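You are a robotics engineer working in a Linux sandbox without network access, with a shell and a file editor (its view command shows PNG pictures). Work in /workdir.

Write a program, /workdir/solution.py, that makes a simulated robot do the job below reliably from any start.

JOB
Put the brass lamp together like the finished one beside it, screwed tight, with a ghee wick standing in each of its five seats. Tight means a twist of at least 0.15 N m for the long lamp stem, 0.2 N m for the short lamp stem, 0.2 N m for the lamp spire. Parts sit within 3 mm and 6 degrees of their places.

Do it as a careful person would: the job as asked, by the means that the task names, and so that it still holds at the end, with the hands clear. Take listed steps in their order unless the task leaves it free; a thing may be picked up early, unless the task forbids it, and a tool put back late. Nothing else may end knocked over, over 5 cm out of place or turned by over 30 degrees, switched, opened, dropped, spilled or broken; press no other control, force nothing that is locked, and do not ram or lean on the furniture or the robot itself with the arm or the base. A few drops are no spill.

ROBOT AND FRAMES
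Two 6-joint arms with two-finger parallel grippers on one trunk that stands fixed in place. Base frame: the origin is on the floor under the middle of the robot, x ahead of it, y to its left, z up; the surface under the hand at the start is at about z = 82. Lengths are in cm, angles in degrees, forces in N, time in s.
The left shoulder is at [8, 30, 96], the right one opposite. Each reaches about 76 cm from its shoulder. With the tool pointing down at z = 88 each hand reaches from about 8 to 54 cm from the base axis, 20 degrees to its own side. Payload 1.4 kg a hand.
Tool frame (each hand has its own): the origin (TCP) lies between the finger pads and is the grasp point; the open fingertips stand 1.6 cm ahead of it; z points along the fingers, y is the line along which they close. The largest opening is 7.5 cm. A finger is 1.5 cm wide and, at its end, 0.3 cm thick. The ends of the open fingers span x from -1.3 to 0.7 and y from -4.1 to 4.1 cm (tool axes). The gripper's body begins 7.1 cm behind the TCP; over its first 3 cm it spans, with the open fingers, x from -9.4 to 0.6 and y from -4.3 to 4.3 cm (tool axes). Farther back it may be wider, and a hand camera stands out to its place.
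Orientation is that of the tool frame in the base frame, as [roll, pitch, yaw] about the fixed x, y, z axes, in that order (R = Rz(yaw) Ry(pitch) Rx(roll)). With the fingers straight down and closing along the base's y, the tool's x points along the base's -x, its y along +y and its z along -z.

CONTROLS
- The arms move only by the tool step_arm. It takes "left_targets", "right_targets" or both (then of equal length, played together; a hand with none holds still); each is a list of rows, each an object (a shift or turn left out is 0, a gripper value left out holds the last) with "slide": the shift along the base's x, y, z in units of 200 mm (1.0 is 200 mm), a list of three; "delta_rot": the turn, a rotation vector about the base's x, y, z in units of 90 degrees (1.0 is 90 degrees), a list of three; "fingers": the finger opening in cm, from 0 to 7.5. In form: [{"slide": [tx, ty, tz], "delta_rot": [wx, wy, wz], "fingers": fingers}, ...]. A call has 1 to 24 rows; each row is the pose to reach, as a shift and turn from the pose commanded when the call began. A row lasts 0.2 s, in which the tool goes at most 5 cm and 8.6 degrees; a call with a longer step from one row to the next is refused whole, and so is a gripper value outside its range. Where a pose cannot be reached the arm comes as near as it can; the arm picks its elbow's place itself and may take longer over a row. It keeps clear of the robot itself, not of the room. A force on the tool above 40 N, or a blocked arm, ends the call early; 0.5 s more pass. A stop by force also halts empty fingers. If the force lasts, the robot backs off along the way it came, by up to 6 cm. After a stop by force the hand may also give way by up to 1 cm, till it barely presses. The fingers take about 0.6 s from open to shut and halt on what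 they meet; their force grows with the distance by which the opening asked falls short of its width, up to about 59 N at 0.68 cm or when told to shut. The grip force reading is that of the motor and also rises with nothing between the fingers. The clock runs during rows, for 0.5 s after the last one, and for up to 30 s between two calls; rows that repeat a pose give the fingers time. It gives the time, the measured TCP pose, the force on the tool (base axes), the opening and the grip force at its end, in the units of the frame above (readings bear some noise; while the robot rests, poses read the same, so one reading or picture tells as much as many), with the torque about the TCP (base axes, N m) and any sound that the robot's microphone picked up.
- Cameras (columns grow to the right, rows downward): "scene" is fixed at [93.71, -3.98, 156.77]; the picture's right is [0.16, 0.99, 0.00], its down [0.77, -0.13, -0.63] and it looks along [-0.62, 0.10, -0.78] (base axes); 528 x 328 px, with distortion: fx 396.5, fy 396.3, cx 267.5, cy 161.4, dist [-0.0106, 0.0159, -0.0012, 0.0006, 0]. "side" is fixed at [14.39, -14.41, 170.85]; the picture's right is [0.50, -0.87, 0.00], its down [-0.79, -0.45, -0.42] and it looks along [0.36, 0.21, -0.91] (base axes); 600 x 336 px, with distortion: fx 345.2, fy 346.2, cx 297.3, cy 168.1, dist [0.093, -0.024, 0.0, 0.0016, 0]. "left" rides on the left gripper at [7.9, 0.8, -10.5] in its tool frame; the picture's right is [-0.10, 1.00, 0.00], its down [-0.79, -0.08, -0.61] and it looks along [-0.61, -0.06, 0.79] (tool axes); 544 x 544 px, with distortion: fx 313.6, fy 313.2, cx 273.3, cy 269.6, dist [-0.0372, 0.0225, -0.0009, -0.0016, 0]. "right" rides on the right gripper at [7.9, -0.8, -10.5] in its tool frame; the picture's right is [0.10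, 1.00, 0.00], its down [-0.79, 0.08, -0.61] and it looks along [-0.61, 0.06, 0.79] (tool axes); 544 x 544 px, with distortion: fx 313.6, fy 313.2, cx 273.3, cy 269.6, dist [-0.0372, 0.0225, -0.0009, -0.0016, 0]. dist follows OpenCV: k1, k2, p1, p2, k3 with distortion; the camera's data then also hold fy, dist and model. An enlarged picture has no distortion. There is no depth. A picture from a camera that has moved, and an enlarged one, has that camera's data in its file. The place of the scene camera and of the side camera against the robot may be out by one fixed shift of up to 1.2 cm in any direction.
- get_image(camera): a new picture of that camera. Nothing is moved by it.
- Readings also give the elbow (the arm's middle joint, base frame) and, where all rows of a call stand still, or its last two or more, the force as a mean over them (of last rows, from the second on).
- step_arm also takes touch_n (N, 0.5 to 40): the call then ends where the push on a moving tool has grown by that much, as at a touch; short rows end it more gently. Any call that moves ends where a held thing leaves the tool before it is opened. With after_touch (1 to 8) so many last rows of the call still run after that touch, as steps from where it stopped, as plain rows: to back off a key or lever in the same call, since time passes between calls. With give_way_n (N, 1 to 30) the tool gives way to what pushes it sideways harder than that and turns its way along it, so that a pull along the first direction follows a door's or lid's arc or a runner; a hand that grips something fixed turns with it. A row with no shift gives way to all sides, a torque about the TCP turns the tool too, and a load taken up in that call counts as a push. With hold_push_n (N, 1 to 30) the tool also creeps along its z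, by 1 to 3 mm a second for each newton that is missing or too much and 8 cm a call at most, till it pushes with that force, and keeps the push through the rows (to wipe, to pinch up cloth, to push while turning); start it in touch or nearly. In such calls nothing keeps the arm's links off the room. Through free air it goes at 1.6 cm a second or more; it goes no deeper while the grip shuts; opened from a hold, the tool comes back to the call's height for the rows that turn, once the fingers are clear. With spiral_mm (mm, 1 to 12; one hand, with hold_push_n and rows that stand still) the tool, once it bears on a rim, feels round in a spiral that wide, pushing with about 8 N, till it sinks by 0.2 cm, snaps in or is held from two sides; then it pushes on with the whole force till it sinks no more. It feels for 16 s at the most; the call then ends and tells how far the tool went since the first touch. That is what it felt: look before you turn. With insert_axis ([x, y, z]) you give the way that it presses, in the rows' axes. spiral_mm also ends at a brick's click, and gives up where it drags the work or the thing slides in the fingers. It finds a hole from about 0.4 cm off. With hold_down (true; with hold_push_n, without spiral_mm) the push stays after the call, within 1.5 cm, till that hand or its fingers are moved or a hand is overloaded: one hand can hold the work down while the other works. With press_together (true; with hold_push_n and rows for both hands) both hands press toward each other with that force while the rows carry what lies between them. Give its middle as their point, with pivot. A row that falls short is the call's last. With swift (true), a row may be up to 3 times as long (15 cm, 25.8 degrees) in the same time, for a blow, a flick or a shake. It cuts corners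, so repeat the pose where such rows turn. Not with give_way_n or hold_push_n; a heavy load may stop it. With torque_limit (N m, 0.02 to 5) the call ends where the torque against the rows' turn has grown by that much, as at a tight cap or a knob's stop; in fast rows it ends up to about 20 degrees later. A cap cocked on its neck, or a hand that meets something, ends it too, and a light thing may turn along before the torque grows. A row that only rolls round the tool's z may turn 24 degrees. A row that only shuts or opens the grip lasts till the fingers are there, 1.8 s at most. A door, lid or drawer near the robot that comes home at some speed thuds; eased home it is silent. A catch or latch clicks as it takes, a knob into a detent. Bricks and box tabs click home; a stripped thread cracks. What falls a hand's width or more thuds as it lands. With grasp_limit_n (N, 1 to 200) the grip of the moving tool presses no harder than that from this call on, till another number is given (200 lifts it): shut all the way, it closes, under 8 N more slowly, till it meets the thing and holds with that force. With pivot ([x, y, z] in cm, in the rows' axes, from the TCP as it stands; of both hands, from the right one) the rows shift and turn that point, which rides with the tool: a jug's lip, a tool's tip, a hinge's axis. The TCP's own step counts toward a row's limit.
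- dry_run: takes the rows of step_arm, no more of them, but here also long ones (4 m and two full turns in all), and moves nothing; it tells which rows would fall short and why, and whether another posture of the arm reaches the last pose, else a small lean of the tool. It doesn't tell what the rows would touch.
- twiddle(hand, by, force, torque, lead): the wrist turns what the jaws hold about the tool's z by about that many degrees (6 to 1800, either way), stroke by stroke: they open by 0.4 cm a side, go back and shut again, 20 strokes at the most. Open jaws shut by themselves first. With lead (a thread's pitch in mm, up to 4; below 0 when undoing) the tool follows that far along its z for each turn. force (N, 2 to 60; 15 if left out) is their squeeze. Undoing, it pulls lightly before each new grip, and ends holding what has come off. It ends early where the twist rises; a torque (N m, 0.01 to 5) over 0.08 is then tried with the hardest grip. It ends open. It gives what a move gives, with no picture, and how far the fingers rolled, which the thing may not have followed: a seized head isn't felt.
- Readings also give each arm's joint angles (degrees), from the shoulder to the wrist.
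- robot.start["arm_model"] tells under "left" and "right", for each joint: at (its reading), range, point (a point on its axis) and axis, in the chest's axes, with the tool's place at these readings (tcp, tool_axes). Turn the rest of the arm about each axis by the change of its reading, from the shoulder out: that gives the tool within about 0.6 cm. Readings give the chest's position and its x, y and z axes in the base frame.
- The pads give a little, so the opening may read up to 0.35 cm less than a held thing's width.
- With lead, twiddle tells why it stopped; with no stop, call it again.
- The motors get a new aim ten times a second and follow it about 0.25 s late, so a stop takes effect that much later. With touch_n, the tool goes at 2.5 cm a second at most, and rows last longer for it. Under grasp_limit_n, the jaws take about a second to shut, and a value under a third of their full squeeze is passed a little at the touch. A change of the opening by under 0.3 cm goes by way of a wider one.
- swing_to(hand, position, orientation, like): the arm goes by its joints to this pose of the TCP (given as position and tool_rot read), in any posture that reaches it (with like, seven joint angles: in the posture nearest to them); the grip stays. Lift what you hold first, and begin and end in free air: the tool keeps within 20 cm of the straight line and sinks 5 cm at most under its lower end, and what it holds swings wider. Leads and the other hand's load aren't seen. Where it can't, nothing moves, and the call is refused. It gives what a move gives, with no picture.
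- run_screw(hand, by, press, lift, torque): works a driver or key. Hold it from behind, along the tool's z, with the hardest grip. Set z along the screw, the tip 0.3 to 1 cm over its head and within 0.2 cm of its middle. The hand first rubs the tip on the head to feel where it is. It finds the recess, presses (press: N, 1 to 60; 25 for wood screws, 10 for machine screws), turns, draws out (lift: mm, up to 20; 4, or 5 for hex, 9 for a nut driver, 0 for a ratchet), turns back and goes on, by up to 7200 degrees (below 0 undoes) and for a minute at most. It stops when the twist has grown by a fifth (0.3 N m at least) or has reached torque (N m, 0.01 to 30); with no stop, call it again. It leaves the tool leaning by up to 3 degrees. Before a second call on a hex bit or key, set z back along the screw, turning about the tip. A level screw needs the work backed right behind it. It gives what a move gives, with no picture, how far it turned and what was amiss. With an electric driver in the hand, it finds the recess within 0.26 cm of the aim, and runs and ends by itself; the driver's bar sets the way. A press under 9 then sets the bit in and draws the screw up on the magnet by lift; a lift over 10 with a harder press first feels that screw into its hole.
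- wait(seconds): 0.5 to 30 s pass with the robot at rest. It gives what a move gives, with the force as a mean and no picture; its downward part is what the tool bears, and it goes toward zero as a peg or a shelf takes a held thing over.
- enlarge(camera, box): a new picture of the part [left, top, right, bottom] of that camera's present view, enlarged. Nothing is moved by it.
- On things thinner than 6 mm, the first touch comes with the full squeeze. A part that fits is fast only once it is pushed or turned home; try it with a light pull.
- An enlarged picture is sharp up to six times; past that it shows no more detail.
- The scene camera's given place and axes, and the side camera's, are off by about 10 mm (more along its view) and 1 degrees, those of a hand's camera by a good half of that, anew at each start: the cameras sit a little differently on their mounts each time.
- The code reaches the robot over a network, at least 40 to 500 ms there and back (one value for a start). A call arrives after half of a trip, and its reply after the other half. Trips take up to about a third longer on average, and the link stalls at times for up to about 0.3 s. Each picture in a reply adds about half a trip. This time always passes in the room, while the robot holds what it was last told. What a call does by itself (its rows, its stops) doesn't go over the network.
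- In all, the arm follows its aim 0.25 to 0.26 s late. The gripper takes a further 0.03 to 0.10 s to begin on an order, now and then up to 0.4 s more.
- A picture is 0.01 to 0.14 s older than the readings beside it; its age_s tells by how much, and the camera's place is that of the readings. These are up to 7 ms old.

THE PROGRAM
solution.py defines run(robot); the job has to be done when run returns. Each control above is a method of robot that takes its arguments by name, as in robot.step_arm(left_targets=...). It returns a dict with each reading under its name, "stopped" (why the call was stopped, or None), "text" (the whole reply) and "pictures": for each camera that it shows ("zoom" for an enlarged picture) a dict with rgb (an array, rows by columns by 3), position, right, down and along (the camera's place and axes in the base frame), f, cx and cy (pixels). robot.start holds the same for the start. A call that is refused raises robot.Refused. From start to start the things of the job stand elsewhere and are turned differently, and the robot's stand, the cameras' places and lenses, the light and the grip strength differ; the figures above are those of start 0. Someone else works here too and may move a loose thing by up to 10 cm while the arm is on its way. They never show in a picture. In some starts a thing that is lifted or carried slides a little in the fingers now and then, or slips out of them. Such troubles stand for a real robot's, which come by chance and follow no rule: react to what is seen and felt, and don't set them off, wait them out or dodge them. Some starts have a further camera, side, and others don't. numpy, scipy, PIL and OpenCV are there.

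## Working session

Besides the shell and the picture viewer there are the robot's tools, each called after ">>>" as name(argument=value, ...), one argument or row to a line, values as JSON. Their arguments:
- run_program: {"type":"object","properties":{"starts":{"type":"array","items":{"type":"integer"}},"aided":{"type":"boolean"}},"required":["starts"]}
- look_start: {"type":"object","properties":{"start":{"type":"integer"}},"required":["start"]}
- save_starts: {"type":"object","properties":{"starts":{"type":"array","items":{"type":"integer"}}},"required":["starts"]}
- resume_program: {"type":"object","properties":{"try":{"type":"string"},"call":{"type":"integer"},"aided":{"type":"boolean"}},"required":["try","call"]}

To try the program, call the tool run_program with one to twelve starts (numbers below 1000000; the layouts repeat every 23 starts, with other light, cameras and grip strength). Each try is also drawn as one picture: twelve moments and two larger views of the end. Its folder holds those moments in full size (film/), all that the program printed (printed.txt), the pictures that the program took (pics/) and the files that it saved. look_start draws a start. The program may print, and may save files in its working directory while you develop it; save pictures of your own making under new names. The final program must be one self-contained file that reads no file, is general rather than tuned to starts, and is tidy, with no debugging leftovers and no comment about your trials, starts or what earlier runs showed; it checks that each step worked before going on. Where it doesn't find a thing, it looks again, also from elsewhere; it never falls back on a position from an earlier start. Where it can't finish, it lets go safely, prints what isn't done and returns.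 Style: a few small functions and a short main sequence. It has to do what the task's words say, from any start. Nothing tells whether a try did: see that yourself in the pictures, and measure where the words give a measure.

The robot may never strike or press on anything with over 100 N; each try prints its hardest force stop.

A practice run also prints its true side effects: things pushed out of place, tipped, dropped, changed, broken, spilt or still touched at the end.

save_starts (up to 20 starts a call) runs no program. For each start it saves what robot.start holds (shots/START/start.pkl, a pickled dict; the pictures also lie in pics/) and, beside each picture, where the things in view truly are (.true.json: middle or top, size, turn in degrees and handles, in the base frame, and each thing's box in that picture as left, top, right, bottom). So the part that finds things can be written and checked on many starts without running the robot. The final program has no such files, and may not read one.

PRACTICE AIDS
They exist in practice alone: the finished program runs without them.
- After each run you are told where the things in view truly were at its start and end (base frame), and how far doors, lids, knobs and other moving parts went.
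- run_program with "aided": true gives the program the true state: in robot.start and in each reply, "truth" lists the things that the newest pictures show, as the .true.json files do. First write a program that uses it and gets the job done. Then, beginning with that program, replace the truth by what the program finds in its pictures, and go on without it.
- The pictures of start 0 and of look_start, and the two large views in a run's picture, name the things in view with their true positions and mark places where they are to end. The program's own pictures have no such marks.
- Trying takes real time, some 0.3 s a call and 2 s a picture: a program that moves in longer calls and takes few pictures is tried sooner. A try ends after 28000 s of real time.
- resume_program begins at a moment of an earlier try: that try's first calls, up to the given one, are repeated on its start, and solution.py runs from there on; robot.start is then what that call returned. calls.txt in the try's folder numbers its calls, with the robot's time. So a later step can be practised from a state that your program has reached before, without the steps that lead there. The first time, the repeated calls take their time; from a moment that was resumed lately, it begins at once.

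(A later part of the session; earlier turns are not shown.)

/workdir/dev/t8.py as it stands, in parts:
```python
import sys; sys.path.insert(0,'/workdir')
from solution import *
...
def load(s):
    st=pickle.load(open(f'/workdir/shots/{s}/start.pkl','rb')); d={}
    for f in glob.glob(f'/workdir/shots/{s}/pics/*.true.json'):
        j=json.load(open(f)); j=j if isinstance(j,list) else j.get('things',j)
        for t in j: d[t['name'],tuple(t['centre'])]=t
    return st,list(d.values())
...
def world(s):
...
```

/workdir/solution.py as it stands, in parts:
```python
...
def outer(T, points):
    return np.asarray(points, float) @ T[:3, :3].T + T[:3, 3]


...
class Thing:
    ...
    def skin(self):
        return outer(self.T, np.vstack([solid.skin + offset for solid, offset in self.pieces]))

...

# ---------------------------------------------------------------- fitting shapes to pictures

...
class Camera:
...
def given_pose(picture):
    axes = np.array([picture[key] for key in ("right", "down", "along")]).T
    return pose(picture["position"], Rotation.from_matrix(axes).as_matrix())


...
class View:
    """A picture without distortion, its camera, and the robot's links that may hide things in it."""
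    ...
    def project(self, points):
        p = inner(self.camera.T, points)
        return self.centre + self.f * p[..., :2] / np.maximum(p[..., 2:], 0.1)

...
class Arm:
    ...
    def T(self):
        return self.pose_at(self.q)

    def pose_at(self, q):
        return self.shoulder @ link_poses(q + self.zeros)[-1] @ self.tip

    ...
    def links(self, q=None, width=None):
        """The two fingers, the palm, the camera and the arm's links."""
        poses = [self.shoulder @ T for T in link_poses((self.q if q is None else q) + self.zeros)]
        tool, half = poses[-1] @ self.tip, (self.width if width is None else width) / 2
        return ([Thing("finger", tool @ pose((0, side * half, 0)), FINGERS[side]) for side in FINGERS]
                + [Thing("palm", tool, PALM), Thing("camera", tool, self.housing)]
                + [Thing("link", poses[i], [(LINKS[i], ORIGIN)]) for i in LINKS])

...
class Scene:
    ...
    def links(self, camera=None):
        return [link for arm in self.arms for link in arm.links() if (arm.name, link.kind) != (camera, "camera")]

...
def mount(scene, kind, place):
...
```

```bash
cd /workdir/dev; cat > t29.py <<'E'
import sys,re; sys.path.insert(0,'/workdir')
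from solution import *
import t8
out=pickle.load(open('/workdir/runs/024_start1/body.pkl','rb'))
C=collections.Counter(re.sub(r'[0-9.]+','#',t)[:200] for q,t in out)
for t,c in C.most_common(6): print(c,t)
st=pickle.load(open('/workdir/shots/3/start.pkl','rb')); V=[View(st['pictures'][c],Camera(given_pose(st['pictures'][c]))) for c in('scene','side')]
for n,a,b in(('front left',(554,157),(253,858)),('mast',(304,183),(290,1161))):
    print(n,least_squares(lambda p:np.r_[V[0].project(p)*1.8-a,V[1].project(p)*1.8-b+(0,605)],[0,0,85]).x)
a=t8.world(1).left
bad=[(q,t) for q,t in out if 'body' in t]
extra=[np.array([-27.3,-39.5,141,41.9,2.8,-1.2]),np.array([-35.5,-43.4,139.7,46,-3,4.8]),np.array([-21.8,-44.9,137.9,49.7,1,0]),np.array([-84.4,17.6,122.6,38.1,35,-86.3]),np.array([-84.4,17.6,122.6,38.1,-35,86.3])]
for q,t in [(q,'') for q in extra]+bad[:40]:
    L=a.links(q); print(q.round(0),'cam',outer(a.pose_at(q),a.mount.T[:3,3]).round(0),'minx',[round(l.skin()[:,0].min()) for l in L],re.findall(r'row \d|short by [0-9.]+',t)[:3])
E
python3 t29.py | cut -c1-200
```

```text
405 every row is in reach
17 left hand would fall short: row # (row #: the arm would meet the robot's body; short by # cm and # degrees; no clear posture reaches the last pose from here)
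7 left hand would fall short: row # (row #: the arm would meet the robot's body; short by # cm and # degrees; no clear posture reaches the last pose from here; it does with the tool turned by [-#, #, 
5 left hand would fall short: row # (row #: the arm would meet the robot's body; short by # cm and # degrees; no clear posture reaches the last pose from here; it does with the tool turned by [#, #, #
3 left hand would fall short: row # (row #: the arm would meet the robot's body; short by # cm and # degrees; no clear posture reaches the last pose from here; it does with the tool turned by [-#, -#,
3 left hand would fall short: row #, # (row #: the arm would meet the robot's body; short by # cm and # degrees; no clear posture reaches the last pose from here)
front left [17.07 41.91 87.11]
mast [-3.18 -1.28 87.48]
[-27. -40. 141.  42.   3.  -1.] cam [14. 27. 99.] minx [22, 18, 14, 11, -14, -9, 9] []
[-36. -43. 140.  46.  -3.   5.] cam [ 13.  27. 100.] minx [21, 14, 12, 10, -14, -9, 7] []
[-22. -45. 138.  50.   1.   0.] cam [ 12.  29. 101.] minx [21, 17, 13, 9, -16, -11, 8] []
[-84.  18. 123.  38.  35. -86.] cam [ 2.  0. 87.] minx [10, 10, 4, -1, 1, 3, 4] []
[-84.  18. 123.  38. -35.  86.] cam [16. -0. 87.] minx [0, -1, -1, 8, 1, 3, 4] []
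[-69.  -4. 146.  36.   5. 115.] cam [26.  9. 95.] minx [9, 9, 8, 16, 0, 2, 8] ['row 4', 'row 4', 'short by 2.0']
[ 17. -49. 147.  42.  32. -33.] cam [15. 31. 97.] minx [14, 23, 13, 12, -18, -12, 7] ['row 4', 'row 4', 'short by 1.1']
[ 13. -47. 149.  37.  14. -15.] cam [14. 31. 97.] minx [17, 23, 13, 11, -17, -12, 8] ['row 4', 'row 4', 'short by 2.4']
[  8.  -6. 145.  48.   1.   6.] cam [12. 33. 96.] minx [17, 17, 18, 9, 0, 5, 20] ['row 4', 'row 4', 'short by 4.5']
[ 25. -70. 145.  61.  -9.  10.] cam [ 6. 32. 99.] minx [12, 14, 5, 3, -21, -19, -1] ['row 4', 'row 4', 'short by 4.2']
[-85.  12. 123.  51.   7.  48.] cam [18. 11. 97.] minx [9, 1, 2, 10, 1, 3, 4] ['row 4', 'row 4', 'short by 4.2']
[-42. -21. 143.  69.  10.  42.] cam [ 17.  33. 103.] minx [20, 10, 12, 15, -6, -2, 11] ['row 4', 'row 4', 'short by 1.6']
[-57. -65. 144.  63.   3.  -4.] cam [ 6. 31. 99.] minx [13, 5, 4, 3, -12, -10, 0] ['row 4', 'row 4', 'short by 5.1']
[-31.  -8. 160.  36.  29.  74.] cam [23. 35. 97.] minx [22, 12, 13, 19, -2, 3, 12] ['row 4', 'row 4', 'short by 2.9']
[-30. -73. 160.  72.  25. -48.] cam [ 2. 26. 93.] minx [7, 11, 4, -1, -20, -17, 1] ['row 3', 'row 3', 'short by 3.7']
[-68.   2. 148.   3.  53. -58.] cam [14.  9. 84.] minx [20, 21, 10, 11, 1, 3, 8] ['row 4', 'row 4', 'short by 3.0']
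[ 43. -72. 161.  42.  17. -14.] cam [ 9. 33. 92.] minx [7, 16, 6, 6, -17, -14, 0] ['row 3', 'row 3', 'short by 3.7']
[-63.   9. 137.  -9.  39. -34.] cam [18.  5. 86.] minx [25, 23, 15, 15, 1, 5, 11] ['row 4', 'row 4', 'short by 1.0']
[-28. -27. 152.  40.   1.  -5.] cam [11. 28. 94.] minx [19, 15, 14, 7, -10, -5, 12] ['row 4', 'row 4', 'short by 5.8']
[  97.  -59.  156.   76.  -32. -102.] cam [ 19.  38. 107.] minx [7, 4, 0, 9, 1, 1, 0] ['row 4', 'row 4', 'short by 3.3']
[-11. -35. 154.  66.  13.  67.] cam [ 15.  41. 101.] minx [18, 9, 10, 13, -13, -8, 12] ['row 4', 'row 4', 'short by 5.6']
[ 32.  -6. 144.  52.   6.  29.] cam [ 9. 40. 97.] minx [13, 14, 14, 6, -1, 3, 16] ['row 4', 'row 4', 'short by 3.1']
[-45. -63. 149.  49.  31. -27.] cam [ 9. 26. 97.] minx [16, 15, 7, 6, -16, -12, 1] ['row 4', 'row 4', 'short by 2.9']
[ 14. -38. 134.  83.   2. -71.] cam [ 15.  21. 106.] minx [10, 20, 11, 13, -14, -9, 12] ['row 4', 'row 4', 'short by 1.0']
[ 48. -35. 156.  58.  11. -80.] cam [20. 29. 95.] minx [4, 12, 6, 13, -10, -6, 8] ['row 4', 'row 4', 'short by 4.3']
[-21. -30. 151.  62.  -4. -51.] cam [ 6. 20. 99.] minx [9, 14, 10, 3, -11, -6, 13] ['row 4', 'row 4', 'short by 3.6']
[-91.  28. 111.  20.  52. -63.] cam [ 4. -6. 84.] minx [11, 8, 0, 1, 1, 1, 1] ['row 4', 'row 4', 'short by 4.3']
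[ 41.   4. 147.  53. -18. -34.] cam [16. 28. 98.] minx [11, 20, 13, 14, 2, 6, 13] ['row 4', 'row 4', 'short by 4.2']
[-69.  19. 128.  57.  44.  57.] cam [ 25.  14. 102.] minx [21, 14, 10, 18, 1, 6, 10] ['row 4', 'row 4', 'short by 0.6']
[ -86.    3.  147.   44.   50. -108.] cam [ 4. 11. 83.] minx [10, 12, 2, 1, 1, 2, 3] ['row 4', 'row 4', 'short by 2.6']
[-71.  16. 130.  65.  11.  17.] cam [ 15.  21. 100.] minx [17, 7, 9, 13, 1, 5, 8] ['row 4', 'row 4', 'short by 5.2']
[ 64.  36. 122.  66. -14. -14.] cam [16. 41. 96.] minx [11, 20, 12, 14, 1, 10, 12] ['row 4', 'row 4', 'short by 4.8']
[-77. -20. 154.  51.   5.  54.] cam [18. 25. 96.] minx [9, 2, 3, 11, -1, 1, 4] ['row 4', 'row 4', 'short by 4.9']
[ 29. -41. 138.  81.  35. -87.] cam [17. 29. 99.] minx [5, 14, 6, 13, -14, -9, 9] ['row 4', 'row 4', 'short by 0.3']
[-36.   4. 140.  48.   5.  23.] cam [17. 29. 96.] minx [22, 14, 15, 15, 2, 7, 17] ['row 4', 'row 4', 'short by 1.7']
[ -2. -42. 155.  68.   0.  74.] cam [13. 42. 98.] minx [18, 8, 9, 11, -15, -10, 12] ['row 4', 'row 4', 'short by 6.9']
[-62.   2. 157.  55.  24.  31.] cam [15. 31. 99.] minx [16, 6, 7, 12, 1, 4, 6] ['row 3', 'row 3', 'short by 3.5']
[-62.  43.  85.  82.   4.   7.] cam [ 21.   9. 100.] minx [23, 15, 17, 19, 2, 12, 18] ['row 4', 'row 4', 'short by 0.4']
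[-54.  31. 111.  35. -36. -95.] cam [16. -7. 98.] minx [13, 18, 16, 14, 2, 12, 21] ['row 4', 'row 4', 'short by 3.9']
[ 20. -17. 152.  42.  -4.  57.] cam [13. 43. 94.] minx [20, 14, 14, 10, -5, -1, 16] ['row 4', 'row 4', 'short by 1.0']
[ 46.   2. 137.  51.  -5. -28.] cam [17. 34. 97.] minx [14, 23, 15, 15, 1, 5, 15] ['row 4', 'row 4', 'short by 1.4']
[-33. -47. 147.  55.  12. -23.] cam [ 7. 26. 98.] minx [16, 14, 11, 4, -16, -11, 6] ['row 4', 'row 4', 'short by 4.0']
[ 71. -12. 160.  49. -33. -62.] cam [ 20.  32. 100.] minx [7, 14, 5, 12, -1, 1, 4] ['row 4', 'row 4', 'short by 1.2']
[ 96. -15. 161.  38. -18. -82.] cam [18. 42. 95.] minx [3, 3, 1, 8, 1, 0, -1] ['row 3', 'row 3', 'short by 1.0']
[ 64. -69. 151.  64. -40.  43.] cam [ 5. 35. 95.] minx [11, 13, 3, 2, -10, -8, 0] ['row 4', 'row 4', 'short by 3.4']
```

```bash
cd /workdir/dev && ls && wc -l src/*.py && cat src/a_geometry.py src/b_parts.py
```

```text
__pycache__
build.sh
dbg.py
dbg2.py
drop.py
ed.py
exp1.py
exp2.py
exp3.py
exp4.py
exp5.py
exp6.py
exp7.py
exp8.py
exp9.py
fake.py
fitk.py
geom_old.py
lg.sh
lib0.py
mont.py
mv.py
p.out
prof.json
prof_new.json
reach.py
rect.py
rl.py
rp.py
src
src_old1
src_old2
src_old3
src_old4
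src_old5
sv.py
t1.py
t10.py
t11.py
t12.py
t13.py
t14.py
t15.py
t15.sh
t16.py
t16.sh
t17.py
t18.py
t19.py
t2.py
t20.py
t21.py
t22.py
t23.py
t24.py
t25.py
t26.py
t27.py
t28.py
t29.py
t3.py
t4.py
t5.py
t6.py
t7.py
t8.py
t9.py
tc.py
v0.py
  260 src/a_geometry.py
   60 src/b_parts.py
  196 src/c_vision.py
  169 src/d_arm.py
  198 src/e_scene.py
  241 src/f_find.py
  220 src/g_plan.py
  269 src/h_work.py
   48 src/i_main.py
 1661 total
import collections
import copy
import functools
import itertools

import cv2
import numpy as np
from scipy.optimize import least_squares
from scipy.spatial import ConvexHull, cKDTree
from scipy.spatial.transform import Rotation

UP = np.array([0.0, 0.0, 1.0])


class Trouble(Exception):
    """A step did not work."""


# ---------------------------------------------------------------- geometry (cm, degrees)

def norm(v):
    return np.sqrt(dot(v, v))


def unit(v):
    return v / np.maximum(norm(v), 1e-9)[..., None]


def dot(a, b):
    return np.einsum("...i,...i->...", a, b)


def turn(vector):
    return Rotation.from_rotvec(vector, degrees=True).as_matrix()


def turn_vector(matrix):
    return Rotation.from_matrix(matrix).as_rotvec(degrees=True)


def turn_between(a, b):
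    """The shortest turn, as a vector, that takes direction a to direction b."""
    axis = np.cross(a, b)
    return unit(axis) * np.degrees(np.arctan2(norm(axis), a @ b))


def bearing(v):
    return np.degrees(np.arctan2(v[1], v[0]))


def pose(place=(0, 0, 0), axes=np.eye(3)):
    T = np.eye(4)
    T[:3, :3], T[:3, 3] = axes, place
    return T


def inverse(T):
    return pose(-T[:3, 3] @ T[:3, :3], T[:3, :3].T)


def outer(T, points):
    return np.asarray(points, float) @ T[:3, :3].T + T[:3, 3]


def inner(T, points):
    return (points - T[:3, 3]) @ T[:3, :3]


def moved(T, shift=(0, 0, 0), by=(0, 0, 0), about=None):
    """Pose T turned about a point (its own origin by default), then shifted."""
    about = T[:3, 3] if about is None else about
    R = turn(by)
    return pose(about + R @ (T[:3, 3] - about) + shift, R @ T[:3, :3])


def difference(goal, T):
    return goal[:3, 3] - T[:3, 3], turn_vector(goal[:3, :3] @ T[:3, :3].T)


def ring(r, z, angles):
    return np.stack(np.broadcast_arrays(r * np.cos(angles), r * np.sin(angles), z), -1)


def joined(rows):
    return tuple(np.concatenate(column) for column in zip(*rows))


class Lathe:
    """A turned solid, given by its (radius, height) profile with the material on the left."""

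    def __init__(self, *profile):
        self.profile = np.array(profile, float)
        self.start, self.span = self.profile[:-1], np.diff(self.profile, axis=0)
        self.normal = unit(self.span[:, ::-1] * [1, -1])
        counts = np.ceil(norm(self.span) / 0.16).astype(int)
        self.band = np.repeat(np.arange(len(counts)), counts)
        share = np.concatenate([(np.arange(n) + 0.5) / n for n in counts])
        self.flank = self.start[self.band] + share[:, None] * self.span[self.band]
        counts = np.minimum(self.start[:, 0] * 36, 120).astype(int)
        self.corner = np.repeat(np.arange(len(counts)), counts)
        self.angle = np.concatenate([np.linspace(0, 2 * np.pi, n, endpoint=False) for n in counts])
        self.skin = np.vstack([ring(r, z, np.linspace(0, 2 * np.pi, 2 + int(7 * r))) for r, z in
                               [*self.start, *self.flank[::7]]])

    def flank_edges(self, eye):
        (r, z), (nr, nz) = self.flank.T, self.normal[self.band].T
        cosine = (nr * r + nz * (z - eye[2])) / (nr * norm(eye[:2]) + 1e-9)
        seen = np.tile(np.flatnonzero(abs(cosine) < 0.97), 2)
        sign = np.repeat([1, -1], len(seen) // 2)
        angle = np.arctan2(eye[1], eye[0]) + sign * np.arccos(cosine[seen])
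        return ring(r[seen], z[seen], angle), ring(nr[seen], nz[seen], angle), np.ones(len(seen), bool)

    def corner_edges(self, eye):
        points = ring(*self.start[self.corner].T, self.angle)
        before, after = self.normal[self.corner - 1], self.normal[self.corner]
        facing = [dot(ring(*n.T, self.angle), eye - points) > 0 for n in (before, after)]
        convex = before[:, 0] * after[:, 1] > before[:, 1] * after[:, 0]
        rim = (facing[0] != facing[1]) & convex
        seen = rim | (facing[0] & facing[1] & (dot(before, after) < 0.72))
        across = unit(np.cross(ring(1, 0, self.angle + np.pi / 2), eye - points))
        across *= np.where(dot(across, ring(*(before + after).T, self.angle)) < 0, -1, 1)[:, None]
        return points[seen], across[seen], rim[seen]

    def edges(self, eye):
        """Edge points as seen from eye, their outward directions, and which lie on a silhouette."""
        return joined([self.flank_edges(eye), self.corner_edges(eye)])

    def hides(self, points, eye):
        p, d = points, unit(eye - points)
        nr, nz = self.normal.T
        level = dot(self.normal, self.start) - nz * p[:, 2:]
        a = nr ** 2 * (1 - d[:, 2:] ** 2) - (nz * d[:, 2:]) ** 2 + 1e-12
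        b = nr ** 2 * dot(p[:, :2], d[:, :2])[:, None] + level * nz * d[:, 2:]
        c = nr ** 2 * dot(p[:, :2], p[:, :2])[:, None] - level ** 2
        root = np.sqrt(np.maximum(b * b - a * c, 0))
        t = np.stack([-b - root, -b + root]) / a
        hit = p[:, None] + t[..., None] * d[:, None]
        off = np.stack([np.hypot(hit[..., 0], hit[..., 1]), hit[..., 2]], -1) - self.start
        share = dot(off, self.span) / dot(self.span, self.span)
        real = (abs(dot(off, self.normal)) < 1e-3) & (abs(share - 0.5) <= 0.5)
        return (real & (t > 0.12) & (t < norm(eye - points)[:, None])).any((0, 2))


class Block:
    """A convex solid, given by its corners; its edges are not looked for."""

    def __init__(self, corners):
        self.skin = np.array(corners, float)
        self.planes = np.unique(ConvexHull(self.skin).equations.round(5), axis=0)

    def edges(self, eye):
        return np.zeros((0, 3)), np.zeros((0, 3)), np.zeros(0, bool)

    def distance(self, points):
        return (self.planes[:, :3] @ points.T + self.planes[:, 3:]).max(0)

    def hides(self, points, eye):
        height = points @ self.planes[:, :3].T + self.planes[:, 3]
        slope = (eye - points) @ self.planes[:, :3].T + 1e-12
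        enter = np.where(slope < 0, -height / slope, 0).max(1)
        leave = np.where(slope > 0, -height / slope, 1).min(1)
        return np.maximum(enter, 0) < np.minimum(leave, 1)


class Wire:
    """A thin edge through the given points; outward is away from inside, which is yellower if golden."""

    def __init__(self, points, inside, golden=True):
        points = np.array(points, float)
        length = np.r_[0, np.cumsum(norm(np.diff(points, axis=0)))]
        self.skin = np.stack([np.interp(np.arange(0, length[-1], 0.15), length, x) for x in points.T], 1)
        self.along, self.inside, self.golden = np.gradient(self.skin, axis=0), np.array(inside, float), golden

    def edges(self, eye):
        across = unit(np.cross(self.along, eye - self.skin))
        across *= np.sign(dot(across, self.skin - self.inside).sum())
        steps = norm(np.gradient(unit(self.skin - eye), axis=0))
        _, even = np.unique(np.cumsum(steps) // np.quantile(steps, 0.8), return_index=True)
        return self.skin[even], across[even], np.full(len(even), self.golden)

    def hides(self, points, eye):
        return np.zeros(len(points), bool)


def box(xs, ys, zs):
    return Block(list(itertools.product(xs, ys, zs)))


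class Thing:
    """A rigid thing at pose T, made of (solid, offset) pieces."""

    def __init__(self, kind, T, pieces=None):
        self.kind, self.T, self.pieces = kind, T, pieces or PIECES[kind]

    @property
    def place(self):
        return self.T[:3, 3]

    @property
    def axis(self):
        return self.T[:3, 2]

    @property
    def tilt(self):
        return np.degrees(np.arctan2(norm(self.axis[:2]), self.axis[2]))

    @property
    def leans(self):
        return self.tilt > 12

    @property
    def lies(self):
        return self.tilt > 50

    @property
    def grip(self):
        return (LYING_GRIP if self.lies else GRIP)[self.kind]

    @property
    def bottom(self):
        return self.skin()[:, 2].min()

    @property
    def is_raised(self):
        return self.bottom > COUNTER + 2

    @property
    def is_round(self):
        return all(isinstance(solid, Lathe) for solid, _ in self.pieces)

    def placed(self, T):
        return Thing(self.kind, T, self.pieces)

    def at(self, height):
        return self.place + height * self.axis

    def skin(self):
        return outer(self.T, np.vstack([solid.skin + offset for solid, offset in self.pieces]))

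    def edges(self, eye):
        rows = [(offset, *solid.edges(inner(self.T, eye) - offset)) for solid, offset in self.pieces]
        points, across, rim = joined([(p + offset, a, r) for offset, p, a, r in rows])
        return outer(self.T, points), across @ self.T[:3, :3].T, rim

    def hides(self, points, eye):
        points, eye = inner(self.T, points), inner(self.T, eye)
        rays, hidden = unit(points - eye), np.zeros(len(points), bool)
        for solid, offset in self.pieces:
            middle, radius = bounds(solid)
            toward = middle + offset - eye
            near = ~hidden & (toward @ toward - (rays @ toward) ** 2 < radius ** 2)
            if near.any():
                hidden[near] = solid.hides(points[near] - offset, eye - offset)
        return hidden


@functools.cache
def bounds(solid):
    middle = (solid.skin.min(0) + solid.skin.max(0)) / 2
    return middle, norm(solid.skin - middle).max() + 0.1


# ---------------------------------------------------------------- the parts

COUNTER, BOARD_THICKNESS, BOARD_HALF = 82.0, 0.9, np.array([14.0, 12.5])
ORIGIN = np.zeros(3)
SEATS = ring(4.62, 0.62, np.radians(np.arange(0, 360, 72)))
SPOUT = np.arange(-13, 14.0)
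SHAPES = {
    "foot": Lathe((0, 0), (5.58, 0), (5.58, .31), (5.2, .4), (5.1, .83), (3.41, 1.28), (3.27, 1.61),
                  (2.04, 2.1), (1.55, 2.8), (1.68, 2.95), (1.58, 3.14), (.38, 3.14), (.38, 4.15),
                  (.24, 4.4), (0, 4.4)),
    "long stem": Lathe((0, 0), (1.47, 0), (1.47, .3), (1.15, .86), (1.27, 1.23), (1.69, 1.81), (1.81, 2.31),
                       (1.86, 2.84), (1.77, 3.2), (1.28, 4.09), (1.04, 4.78), (.93, 5.63), (1.31, 5.92),
                       (.97, 6.6), (1.4, 6.97), (.37, 6.97), (.37, 9.51), (.24, 9.7), (0, 9.7)),
    "collar": Lathe((.5, 0), (1.53, 0), (2.55, .33), (2.65, .58), (2.59, 1.11), (1.34, 1.5), (.59, 1.5), (.5, 0)),
    "short stem": Lathe((0, 0), (1.37, 0), (1.37, .31), (1.04, .72), (1.27, 1.45), (1.26, 2.73), (.97, 3.54),
                        (1.17, 4.14), (1.44, 4.46), (1.8, 4.71), (.39, 4.71), (.39, 8.28), (.23, 8.6), (0, 8.6)),
    "dish": Lathe((.43, 0), (4.19, 0), (6.35, .65), (6.92, 1.65), (6.59, 1.65), (6.01, .65), (1.23, .65),
                  (1.23, 2.6), (.43, 2.6), (.43, 0)),
    "spire": Lathe((0, 0), (1.24, 0), (1.24, .32), (.88, .69), (1.36, 1.45), (1.52, 2.04), (1.52, 2.88),
                   (1.35, 3.27), (.83, 4.08), (.57, 4.58), (.73, 5.05), (.65, 5.3), (.39, 5.8), (.09, 7), (0, 7)),
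    "wick": Lathe((0, 0), (1.05, 0), (1.05, 1.3), (.38, 1.94), (.29, 1.94), (.1, 3.22), (0, 3.22)),
    "seat": Lathe((1.46, 0), (1.36, .33), (1.27, 0), (1.46, 0)),
}
PIECES = {kind: [(shape, ORIGIN)] for kind, shape in SHAPES.items()}
PIECES["dish"] += [(SHAPES["seat"], seat) for seat in SEATS]
PIECES["dish"] += [(Wire(ring(6.92 + 1.38 * np.exp(-(SPOUT / 6.3) ** 2), 1.68, np.radians(SPOUT + a)), (0, 0, 1.68)),
                    ORIGIN) for a in range(0, 360, 72)]
CORNERS = BOARD_HALF * [(1, 1), (-1, 1), (-1, -1), (1, -1), (1, 1)]
PIECES["board"] = [(Wire(np.c_[CORNERS, [z] * 5], BOARD_THICKNESS / 2 * UP), ORIGIN) for z in (0, BOARD_THICKNESS)]
PIECES["board"] += [(box(*CORNERS[::2].T, (0, BOARD_THICKNESS - 0.25)), ORIGIN)]

# Height of each part's underside in the lamp, from the bottom up.
LEVEL = {"long stem": 3.2, "collar": 10.22, "short stem": 11.74, "dish": 16.56, "spire": 19.18}
WICK_PLACES = [tuple(seat + (LEVEL["dish"] + 0.04) * UP) for seat in SEATS]
STEPS = [(kind, (0, 0, LEVEL[kind])) for kind in LEVEL] + [("wick", place) for place in WICK_PLACES]
THREADED, THREAD_LENGTH = ("long stem", "short stem", "spire"), 0.6
# Where a part is gripped: above its underside and ahead of the TCP; its width there; its weight and the
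# squeeze (N); and by how much the open fingers are wider. A standing wick is taken by its tip.
Grip = collections.namedtuple("Grip", "height depth width weight squeeze play", defaults=(200, 2.2))
GRIP = {"long stem": Grip(2.6, 0.1, 3.7, 4.0), "collar": Grip(1.1, 0.95, 5.3, 2.0),
        "short stem": Grip(4.65, 0.3, 3.6, 2.0), "dish": Grip(2.05, 0.7, 2.45, 6.5),
        "spire": Grip(2.4, 0.2, 3.05, 2.0), "wick": Grip(3.05, 0.85, 0.55, 0.0, 6, 1.4)}
GRIP["lamp"] = GRIP["spire"]._replace(height=LEVEL["spire"] + GRIP["spire"].height)
LYING_GRIP = GRIP | {"short stem": Grip(2.0, 0.95, 2.8, 2.0), "wick": Grip(1.0, 0.95, 2.1, 0.0, 6, 1.1)}
# The tilts at which a part can come to rest.
TILTS = {"long stem": (0, 97), "short stem": (0, 84), "spire": (0, 85, 109), "wick": (0, 30, 90, 117)}


def resting_place(kind, place):
    """Where a part comes to rest on the lamp before any screwing."""
    return place + THREAD_LENGTH * (kind in THREADED) * UP


def lamp_pieces(steps):
    return PIECES["foot"] + [(solid, offset + place) for kind, place in steps for solid, offset in PIECES[kind]]


PIECES["finished lamp"] = lamp_pieces(STEPS)
```

```bash
cd /workdir/dev && cat src/d_arm.py
```

```text
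# ---------------------------------------------------------------- the arms

JOINT_LOW, JOINT_HIGH = np.array([-140, -88, 28, -88, -88, -118]), np.array([140, 118, 172, 88, 88, 118])
JOINT_PLACES = [(0, 0, 0), (2, 0, 0), (0, 0, 26.4), (-6, 0, 24.5), (0, 0, 7.4), (0, 0, 0)]
JOINT_AXES = np.array([(0, 0, 1), (0, 1, 0), (0, 1, 0), (0, 1, 0), (-1, 0, 0), (0, 0, 1)])
STIFFNESS = np.radians([80, 80, 80, 11, 11, 11])  # N m a degree
FRICTION_LAG = np.array([0.2, 0.08, 0.6, 0.4, 0.5, 0.35])  # degrees, without load
MOST_TRIM = np.array([0.6, 0.8, 0.8, 2, 1.5, 1])
MOST_LEAD = 8.5  # degrees; a joint that falls much shorter of its aim counts as blocked
WRIST_TO_TOOL = np.array([4.4, 0, 16.63])
SHUT, WIDE_OPEN = 0.22, 7.5
FINGER_OUTLINE = np.array([(-4.6, 0, -4.1), (-2.1, 0, -0.3), (-0.6, 0, 1.5), (0.52, 0, 1.53), (0.57, 0.27, 1.54),
                           (0.58, 0.75, -1.18), (0.57, 1.42, -2.78), (0.67, 2.22, -4.96), (0.66, 2.51, -6.44)])
# Cross-sections of a finger: z, least x, thickness.
FINGER_SECTIONS = [(1.6, -0.6, 0.3), (-1.2, -2.7, 0.8), (-5.0, -5.4, 2.25), (-7.1, -9.4, 2.6)]
FINGERS = {side: [(Block([(x, side * y, z) for z, back, thick in pair for x in (back, 0.65) for y in (0, thick)]), ORIGIN)
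                  for pair in itertools.pairwise(FINGER_SECTIONS)] for side in (1, -1)}
PALM = [(box((-9.4, 1.3), (-4.8, 4.8), (-10.3, -7.1)), ORIGIN), (box((-7.4, -1.4), (-3, 3), (-20, -10)), ORIGIN)]
LINKS = {1: box((-4, 4), (-4.5, 4.5), (0, 30)), 2: box((-9.5, 0), (-4, 4), (0, 28)), 3: box((-10, 3.5), (-4.5, 4.5), (-3, 11))}


def link_poses(q):
    """The poses of the six links and of the tool, from the shoulder."""
    steps = [pose(place, axes) for place, axes in zip(JOINT_PLACES, turn(JOINT_AXES * q[:, None]))]
    return list(itertools.accumulate([*steps, pose(WRIST_TO_TOOL)], np.matmul))


def solve_joints(T):
    """Joint angles for a tool pose given from the shoulder; out of reach, the elbow comes out straight."""
    wrist, z = outer(T, -WRIST_TO_TOOL), T[:3, 2]
    out = unit(wrist * [1, 1, 0])
    side = np.array([-out[1], out[0], 0])
    hand = np.arctan2(z[2], z @ out)
    r, h = wrist @ out - 2 - 7.4 * np.cos(hand), wrist[2] - 7.4 * np.sin(hand)
    upper = np.arctan2(h, r) + np.arccos(min(1, (r * r + h * h + 60.71) / (52.8 * np.hypot(r, h))))
    fore = np.arctan2(h - 26.4 * np.sin(upper), r - 26.4 * np.cos(upper)) - np.arctan2(6, 24.5)
    return np.degrees([np.arctan2(out[1], out[0]), np.pi / 2 - upper, upper - fore, fore - hand,
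                       np.arcsin(z @ side), np.arctan2(T[:3, 0] @ side, T[:3, 1] @ side)])


def leeway(q):
    """Degrees to the nearest end of a joint's range; those of a nearly straight elbow count half."""
    return min(((q - JOINT_LOW) / (1, 1, 2, 1, 1, 1)).min(), (JOINT_HIGH - q).min())


def tool_axes(heading, lean):
    """Fingers that point down, leaning by lean toward heading, and close level."""
    return turn(heading * UP) @ turn([0, 180 - lean, 0])


class Arm:
    """One arm, with what the pictures have told of the difference between its readings and the truth."""

    def __init__(self, robot, name):
        self.robot, self.name, self.side = robot, name, 1 if name == "left" else -1
        self.shoulder, self.zeros, self.tip = pose((6, 30 * self.side, 96)), np.zeros(6), np.eye(4)
        self.load, self.hold, self.has_moved = None, None, False
        self.note(robot.start)
        self.aim, self.miss, self.trim, self.lift = self.q, 0, 0, 0
        self.mount = Camera(inverse(self.T) @ given_pose(robot.start["pictures"][name]))
        lens = [(x, y, z) for x in (-1.4, 1.4) for y in (-1.4, 1.4) for z in (-2.6, 0.2)]
        stalk = [(x, 0.6 * self.side + y, z + dz) for x, z in ((-2, -13), (8, -12)) for y in (-.9, .9) for dz in (-1, 1)]
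        self.housing = [(Block(outer(self.mount.T, lens)), ORIGIN), (Block(stalk), ORIGIN)]

    def note(self, reply):
        axes = Rotation.from_euler("xyz", reply[self.name + "_tool_rot"], degrees=True).as_matrix()
        self.q = solve_joints(pose(np.subtract(reply[self.name + "_position"], (6, 30 * self.side, 96)), axes))
        self.width, self.squeeze, self.moment = (reply[self.name + key] for key in ("_width", "_grasp_force", "_moment"))
        if self.load:
            self.load.T = self.T @ self.hold

    @property
    def T(self):
        return self.pose_at(self.q)

    def pose_at(self, q):
        return self.shoulder @ link_poses(q + self.zeros)[-1] @ self.tip

    def joints_for(self, T):
        return solve_joints(inverse(self.shoulder) @ T @ inverse(self.tip)) - self.zeros

    def heading_to(self, point):
        return bearing(point - self.shoulder[:3, 3])

    def links(self, q=None, width=None):
        """The two fingers, the palm, the camera and the arm's links."""
        poses = [self.shoulder @ T for T in link_poses((self.q if q is None else q) + self.zeros)]
        tool, half = poses[-1] @ self.tip, (self.width if width is None else width) / 2
        return ([Thing("finger", tool @ pose((0, side * half, 0)), FINGERS[side]) for side in FINGERS]
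                + [Thing("palm", tool, PALM), Thing("camera", tool, self.housing)]
                + [Thing("link", poses[i], [(LINKS[i], ORIGIN)]) for i in LINKS])

    def calibrate(self, joints, views):
        """Fits the joints' zeros and the shoulder's pose to the hand's views taken at these joint angles."""
        sights = [(q, view.camera.T @ inverse(self.mount.T)) for q, view in zip(joints, views)]
        prior = np.array([0.7, 0.7, 0.7, 4, 4, 4, 2.5, 2.5, 1, 0.6, 0.6, 1.2])

        def misfit(x):
            self.zeros, self.shoulder = x[:6], pose(x[6:9] + (6, 30 * self.side, 96), turn(x[9:]))
            errors = [np.concatenate(difference(T, self.pose_at(q))) / spread(0.1, 0.2, spin=0.2) for q, T in sights]
            return np.concatenate([x / prior, *errors])

        return abs(misfit(least_squares(misfit, np.zeros(12), loss="soft_l1", f_scale=2).x)).max()

    def sag(self, q):
        """By how much the soft joints must be led for the hand to push upward with self.lift newtons."""
        *links, tool = link_poses(q)
        levers = [np.cross(T[:3, :3] @ axis, (tool - T)[:3, 3])[2] for T, axis in zip(links, JOINT_AXES)]
        lead = self.lift * np.array(levers) / 100 / STIFFNESS
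        return lead / max(1, abs(lead).max() / MOST_LEAD)

    def lag(self, q):
        """By how much each joint trails its aim through friction, which grows with its load."""
        return FRICTION_LAG + 0.11 * abs(self.sag(q)) + 0.016 * norm(link_poses(q)[-1][:2, 3]) * np.eye(6)[1]

    def send(self, aims, width=None, **options):
        """Sets the fingers, then plays joint aims, one a row."""
        aims, self.has_moved = aims if width is None else [self.aim, *aims], True
        for first in range(0, len(aims), 24):
            rows, begin = [], link_poses(self.aim)[-1]
            for self.aim in aims[first:first + 24]:
                shift, by = difference(link_poses(self.aim)[-1], begin)
                rows.append({"slide": (shift / 20).round(6).tolist(), "delta_rot": (by / 90).round(6).tolist()})
            if width is not None:
                rows[0]["fingers"] = float(np.clip(width, 0, WIDE_OPEN))
            reply = self.robot.step_arm(**{self.name + "_targets": rows}, **options)
            self.note(reply)
            if reply["stopped"] or "out of reach" in reply["text"]:
                self.aim, self.miss, self.trim = self.q, 0, 0
                raise Trouble(f"the {self.name} arm did not get there: {reply['stopped'] or 'out of reach'}")

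    def follow(self, path, pace=1.0, rest=0, lead=1.0, **options):
        """Goes through joint angles, aiming ahead of friction and load."""
        aims, reached, sense = [self.aim], self.q, np.zeros(6)
        for q in path:
            turns = abs(q - reached) > 0.1
            sense, reached = np.where(turns, np.sign(q - reached), sense), np.where(turns, q, reached)
            aim = np.clip(reached + self.sag(q) + self.trim + lead * sense * self.lag(q), JOINT_LOW - 1, JOINT_HIGH + 1)
            steps = itertools.pairwise(link_poses(between)[-1] for between in np.linspace(aims[-1], aim, 5))
            rate = max(max(norm(shift) / 4, norm(by) / 8) for shift, by in itertools.starmap(difference, steps))
            aims += list(np.linspace(aims[-1], aim, 2 + int(4 * rate / pace))[1:])
        self.send(aims[1:] + aims[-1:] * rest, **options)
        self.miss = reached - self.q

    def glide(self, T, **options):
        """Goes straight toward a pose, as far as the joints allow."""
        start, (shift, by) = self.T, difference(T, self.T)
        shares = np.linspace(0, 1, 2 + int(max(norm(shift) / 2, norm(by) / 7.4)))[1:]
        path = [self.joints_for(moved(start, s * shift, s * by)) for s in shares]
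        self.follow([q for q in path if leeway(q) > -1], **options)

    def settle(self, T, within=0.15, point=ORIGIN):
        """Corrects the free hand's pose till this point of the tool is within so much of where T has it."""
        for attempt in range(12):
            if norm((outer(T, point) - outer(self.T, point)) / within) < 1 + attempt / 10 and norm(difference(T, self.T)[1]) < 1.3:
                break
            self.trim = np.clip(self.trim + self.miss / (2 + attempt / 2), -MOST_TRIM, MOST_TRIM)
            self.glide(T, pace=0.5, lead=0.62)

    def relax(self):
        """Aims at where the arm is, so that it neither pushes nor lifts."""
        self.lift = self.trim = 0
        self.follow([self.q])

    def dip(self, depth):
        """Lowers the hand from the shoulder alone, so that no other joint can swerve it."""
        self.follow([self.q + np.degrees(depth / norm(link_poses(self.q)[-1][:2, 3])) * np.eye(6)[1]], pace=0.12)
```

```bash
cd /workdir/dev && cat src/e_scene.py
```

```text
# ---------------------------------------------------------------- the scene: looking and moving in it

class Scene:
    def __init__(self, robot):
        self.robot, self.things, self.board = robot, [], Thing("board", pose())
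        self.left, self.right = self.arms = Arm(robot, "left"), Arm(robot, "right")
        self.lenses = robot.start["pictures"]
        self.camera = Camera(given_pose(self.lenses["scene"]))
        self.done, self.zone, self.home = [], None, None

    @property
    def to_do(self):
        return [step for step in STEPS if step not in self.done]

    @property
    def lost(self):
        """The kinds of which things are missing."""
        needed = collections.Counter(["finished lamp", "lamp"] + [kind for kind, _ in self.to_do])
        return list(needed - collections.Counter(thing.kind for thing in self.things))

    @property
    def loose(self):
        return [thing for thing in self.things if thing.kind in SHAPES]

    @property
    def lamp(self):
        return self.any("lamp")[0]

    def any(self, kind):
        if not self.all(kind):
            raise Trouble(f"the {kind} was not found")
        return self.all(kind)

    def book(self, step, is_done):
        self.done = [other for other in self.done if other != step] + [step] * bool(is_done)
        self.lamp.pieces = lamp_pieces(self.done)

    def other(self, arm):
        return self.right if arm is self.left else self.left

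    def all(self, kind):
        return [thing for thing in self.things if thing.kind == kind]

    def without(self, *things):
        return [thing for thing in self.things if thing not in things]

    def board_distance(self, points):
        """How far outside the board's edge the points lie; negative over the board."""
        return (abs(inner(self.board.T, points)[..., :2]) - BOARD_HALF).max(-1)

    def ground(self, points, margin=0.0):
        return COUNTER + BOARD_THICKNESS * (self.board_distance(points) < margin)

    def links(self, camera=None):
        return [link for arm in self.arms for link in arm.links() if (arm.name, link.kind) != (camera, "camera")]

    def hand_view(self, arm):
        picture, arm.tip = self.robot.get_image(camera=arm.name)["pictures"][arm.name], np.eye(4)
        return View(picture, Camera(arm.T @ arm.mount.T), self.links(arm.name))

    def enlarged(self, name, frame):
        return self.robot.enlarge(camera=name, box=[round(edge) for edge in frame])["pictures"]["zoom"]

    def mosaic(self):
        """The scene camera's whole view, pieced together from nine enlargements."""
        lens = self.lenses["scene"]
        size = np.array(lens["rgb"].shape[1::-1])
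        whole = {key: 3 * lens[key] + (key != "f") for key in ("f", "cx", "cy")}
        whole["rgb"] = cv2.resize(lens["rgb"], None, fx=3, fy=3)
        for corner in itertools.product((0, 0.325, 0.65), repeat=2):
            tile = self.enlarged("scene", np.r_[size * corner, size * corner + size * 0.35])
            scale = whole["f"] / tile["f"]
            shift = [whole[key] - scale * tile[key] for key in ("cx", "cy")]
            cv2.warpAffine(tile["rgb"], np.c_[scale * np.eye(2), shift], (3 * size).tolist(), whole["rgb"],
                           borderMode=cv2.BORDER_TRANSPARENT)
        return View(whole, self.camera, self.links())

    def close_ups(self, point, radius, arm):
        """Enlarged views of a point from the scene camera and from this arm's, where they have it in sight."""
        views = []
        for name, T in (("scene", self.camera.T), (arm.name, arm.T @ arm.mount.T)):
            lens, (x, y, depth) = self.lenses[name], inner(T, point)
            size = np.array(lens["rgb"].shape[1::-1])
            pixel = np.array([lens["cx"], lens["cy"]]) + lens["f"] * np.array([x, y]) / max(depth, 1)
            half = size * np.clip(lens["f"] * radius / depth / size[1], 1 / 12, 0.5)
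            if (abs(pixel - size / 2) < size / 2).all():
                middle = np.clip(pixel, half, size - half)
                views.append(View(self.enlarged(name, np.r_[middle - half, middle + half]), Camera(T), self.links(name)))
        return views


class Room:
    """What an arm must keep clear of: the counter, all things but those worked on, and the other arm (parked for work)."""

    def __init__(self, scene, arm, *work):
        self.scene, self.arm, other = scene, arm, scene.other(arm)
        links = other.links(other.joints_for(watch_pose(other)) if work else None)
        points = np.vstack([thing.skin() for thing in scene.without(arm.load, *work) + links])
        if work:
            points = points[(norm(points - work[0].place) > 4) | (points[:, 2] > work[0].bottom + 0.6)]
        self.points, self.tree = points, cKDTree(points)

    def gaps(self, q, width=None):
        """How far the arm and its load are from everything, but for the fingers from the counter; and that."""
        links = self.arm.links(q, width)
        gap = 6.0
        for link in links:
            near = inner(link.T, self.points[norm(self.points - link.place) < (17 if link.kind == "finger" else 33)])
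            gap = min(gap, *(solid.distance(near).min(initial=gap) for solid, _ in link.pieces))
        if self.arm.load:
            load = Thing(self.arm.load.kind, self.arm.pose_at(q) @ self.arm.hold)
            gap = min(gap, self.tree.query(load.skin(), distance_upper_bound=6)[0].min() - 0.3)
        heights = [(skin[:, 2] - self.scene.ground(skin, 0.2)).min() for skin in map(Thing.skin, links[:4])]
        return min(gap, *heights[2:]), min(heights[:2])


def travel(scene, arm, T, width=None):
    """Takes the hand to a pose by the shortest way round the things that is clear."""
    room, ends, arm.trim = Room(scene, arm), (arm.T, T), 0

    def stations(end):
        back = unit((arm.shoulder - end)[:3, 3] * [1, 1, 0])
        shifts = list(itertools.product((0, 5, 11, 17), (0, 8, 16, 24), (0, -9, 9))) @ np.array([UP, back, np.cross(UP, back)])
        own, *more = (arm.joints_for(moved(end, shift)) for shift in shifts)
        return [tuple(own)] + [tuple(q) for q in more if leeway(q) > 2 and gap(tuple(q)) > 1.8]

    @functools.cache
    def gap(q):
        return min(room.gaps(np.array(q), width))

    def need(q):
        """The gap to keep; near an end it need not be wider than it is there."""
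        far = [norm(difference(arm.pose_at(q), end)[0]) for end in ends]
        return min(2.1, max(gap(first[0]), far[0] / 4), max(gap(last[0]), far[1] / 4)) - 0.3

    @functools.cache
    def is_clear(a, b):
        return all(gap(tuple(q)) >= need(q) for q in np.linspace(a, b, 3 + int(abs(np.subtract(a, b)).max() / 2.5))[::-1])

    first, last = map(stations, ends)
    ways = [list(dict.fromkeys([first[0], a, b, last[0]])) for a in first for b in last]
    for way in sorted(ways, key=lambda way: norm(np.diff(way, axis=0)).sum()):
        if leeway(np.array(last[0])) > 0 and all(itertools.starmap(is_clear, itertools.pairwise(way))):
            return arm.follow(np.repeat(way, 2, axis=0)[1:], pace=0.7 if arm.load else 1, width=width)
    raise Trouble(f"the {arm.name} arm has no clear way")


def reach_pose(arm, direction, distance, height, heading, lean):
    place = arm.shoulder[:3, 3] * [1, 1, 0] + ring(distance, height, np.radians(direction))
    return pose(place, tool_axes(direction + heading, lean))


def watch_pose(arm):
    return reach_pose(arm, -10 * arm.side, 21, 104, -48 * arm.side, 55)


def park(scene, arm):
    """Draws the hand back to where its camera watches the work."""
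    if norm(difference(watch_pose(arm), arm.T)[0]) > 2:
        travel(scene, arm, watch_pose(arm), WIDE_OPEN)
        arm.relax()


def leave_start(scene, arm):
    """Lifts the hand over the parts, first stepping out from under the finished lamp's dish if need be."""
    room, start = Room(scene, arm), arm.T
    palm = outer(start, (-4, 0, -8))
    away = sum((unit((palm - lamp.place) * [1, 1, 0]) for lamp in scene.all("finished lamp")), ORIGIN)
    for step in range(7):
        if min(room.gaps(arm.joints_for(moved(start, step * away + rise * UP)))[0] for rise in range(0, 10, 2)) > 1.2:
            break
    arm.follow([arm.joints_for(moved(start, step * away + rise * UP)) for rise in (0.3, 4, 8)], pace=0.5)


def look(scene, arm, free, close_to=None):
    """Corrects the hand's pose and those of the free things, the first above all, by its picture and by close-ups of a point."""
    views = [scene.hand_view(arm)] + ([] if close_to is None else scene.close_ups(close_to, 8, scene.other(arm)))
    marks, eye = scene.without(arm.load) + [scene.board], views[0].camera
    cameras = {view.camera: spread(0.3, 0.1, spin=0.1) for view in views} | {eye: spread(0.22, 0.4, spin=0.4)}
    expected = {camera: camera.T for camera in cameras}
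    for view in views:
        fit([view], marks, view.camera, cameras[view.camera], scene.things)
    if arm.load:
        arm.load.T = eye.T @ inverse(arm.mount.T) @ arm.hold
    for thing in list(free)[:1]:
        fit(views, [thing], thing, free[thing], scene.things)
    refine(views, scene.things + [scene.board], cameras | free, expected=expected)
    arm.tip = inverse(arm.T) @ eye.T @ inverse(arm.mount.T)
    if arm.load:
        arm.hold = inverse(arm.T) @ arm.load.T
        if abs(outer(arm.hold, arm.load.grip.height * UP)[1]) > 0.6:
            raise Trouble(f"the {arm.load.kind} is not between the fingers")
    for thing in free:
        if match(views, thing, scene.things) < SEEN:
            raise Trouble(f"the {thing.kind} is not where it was expected")
    return views
```

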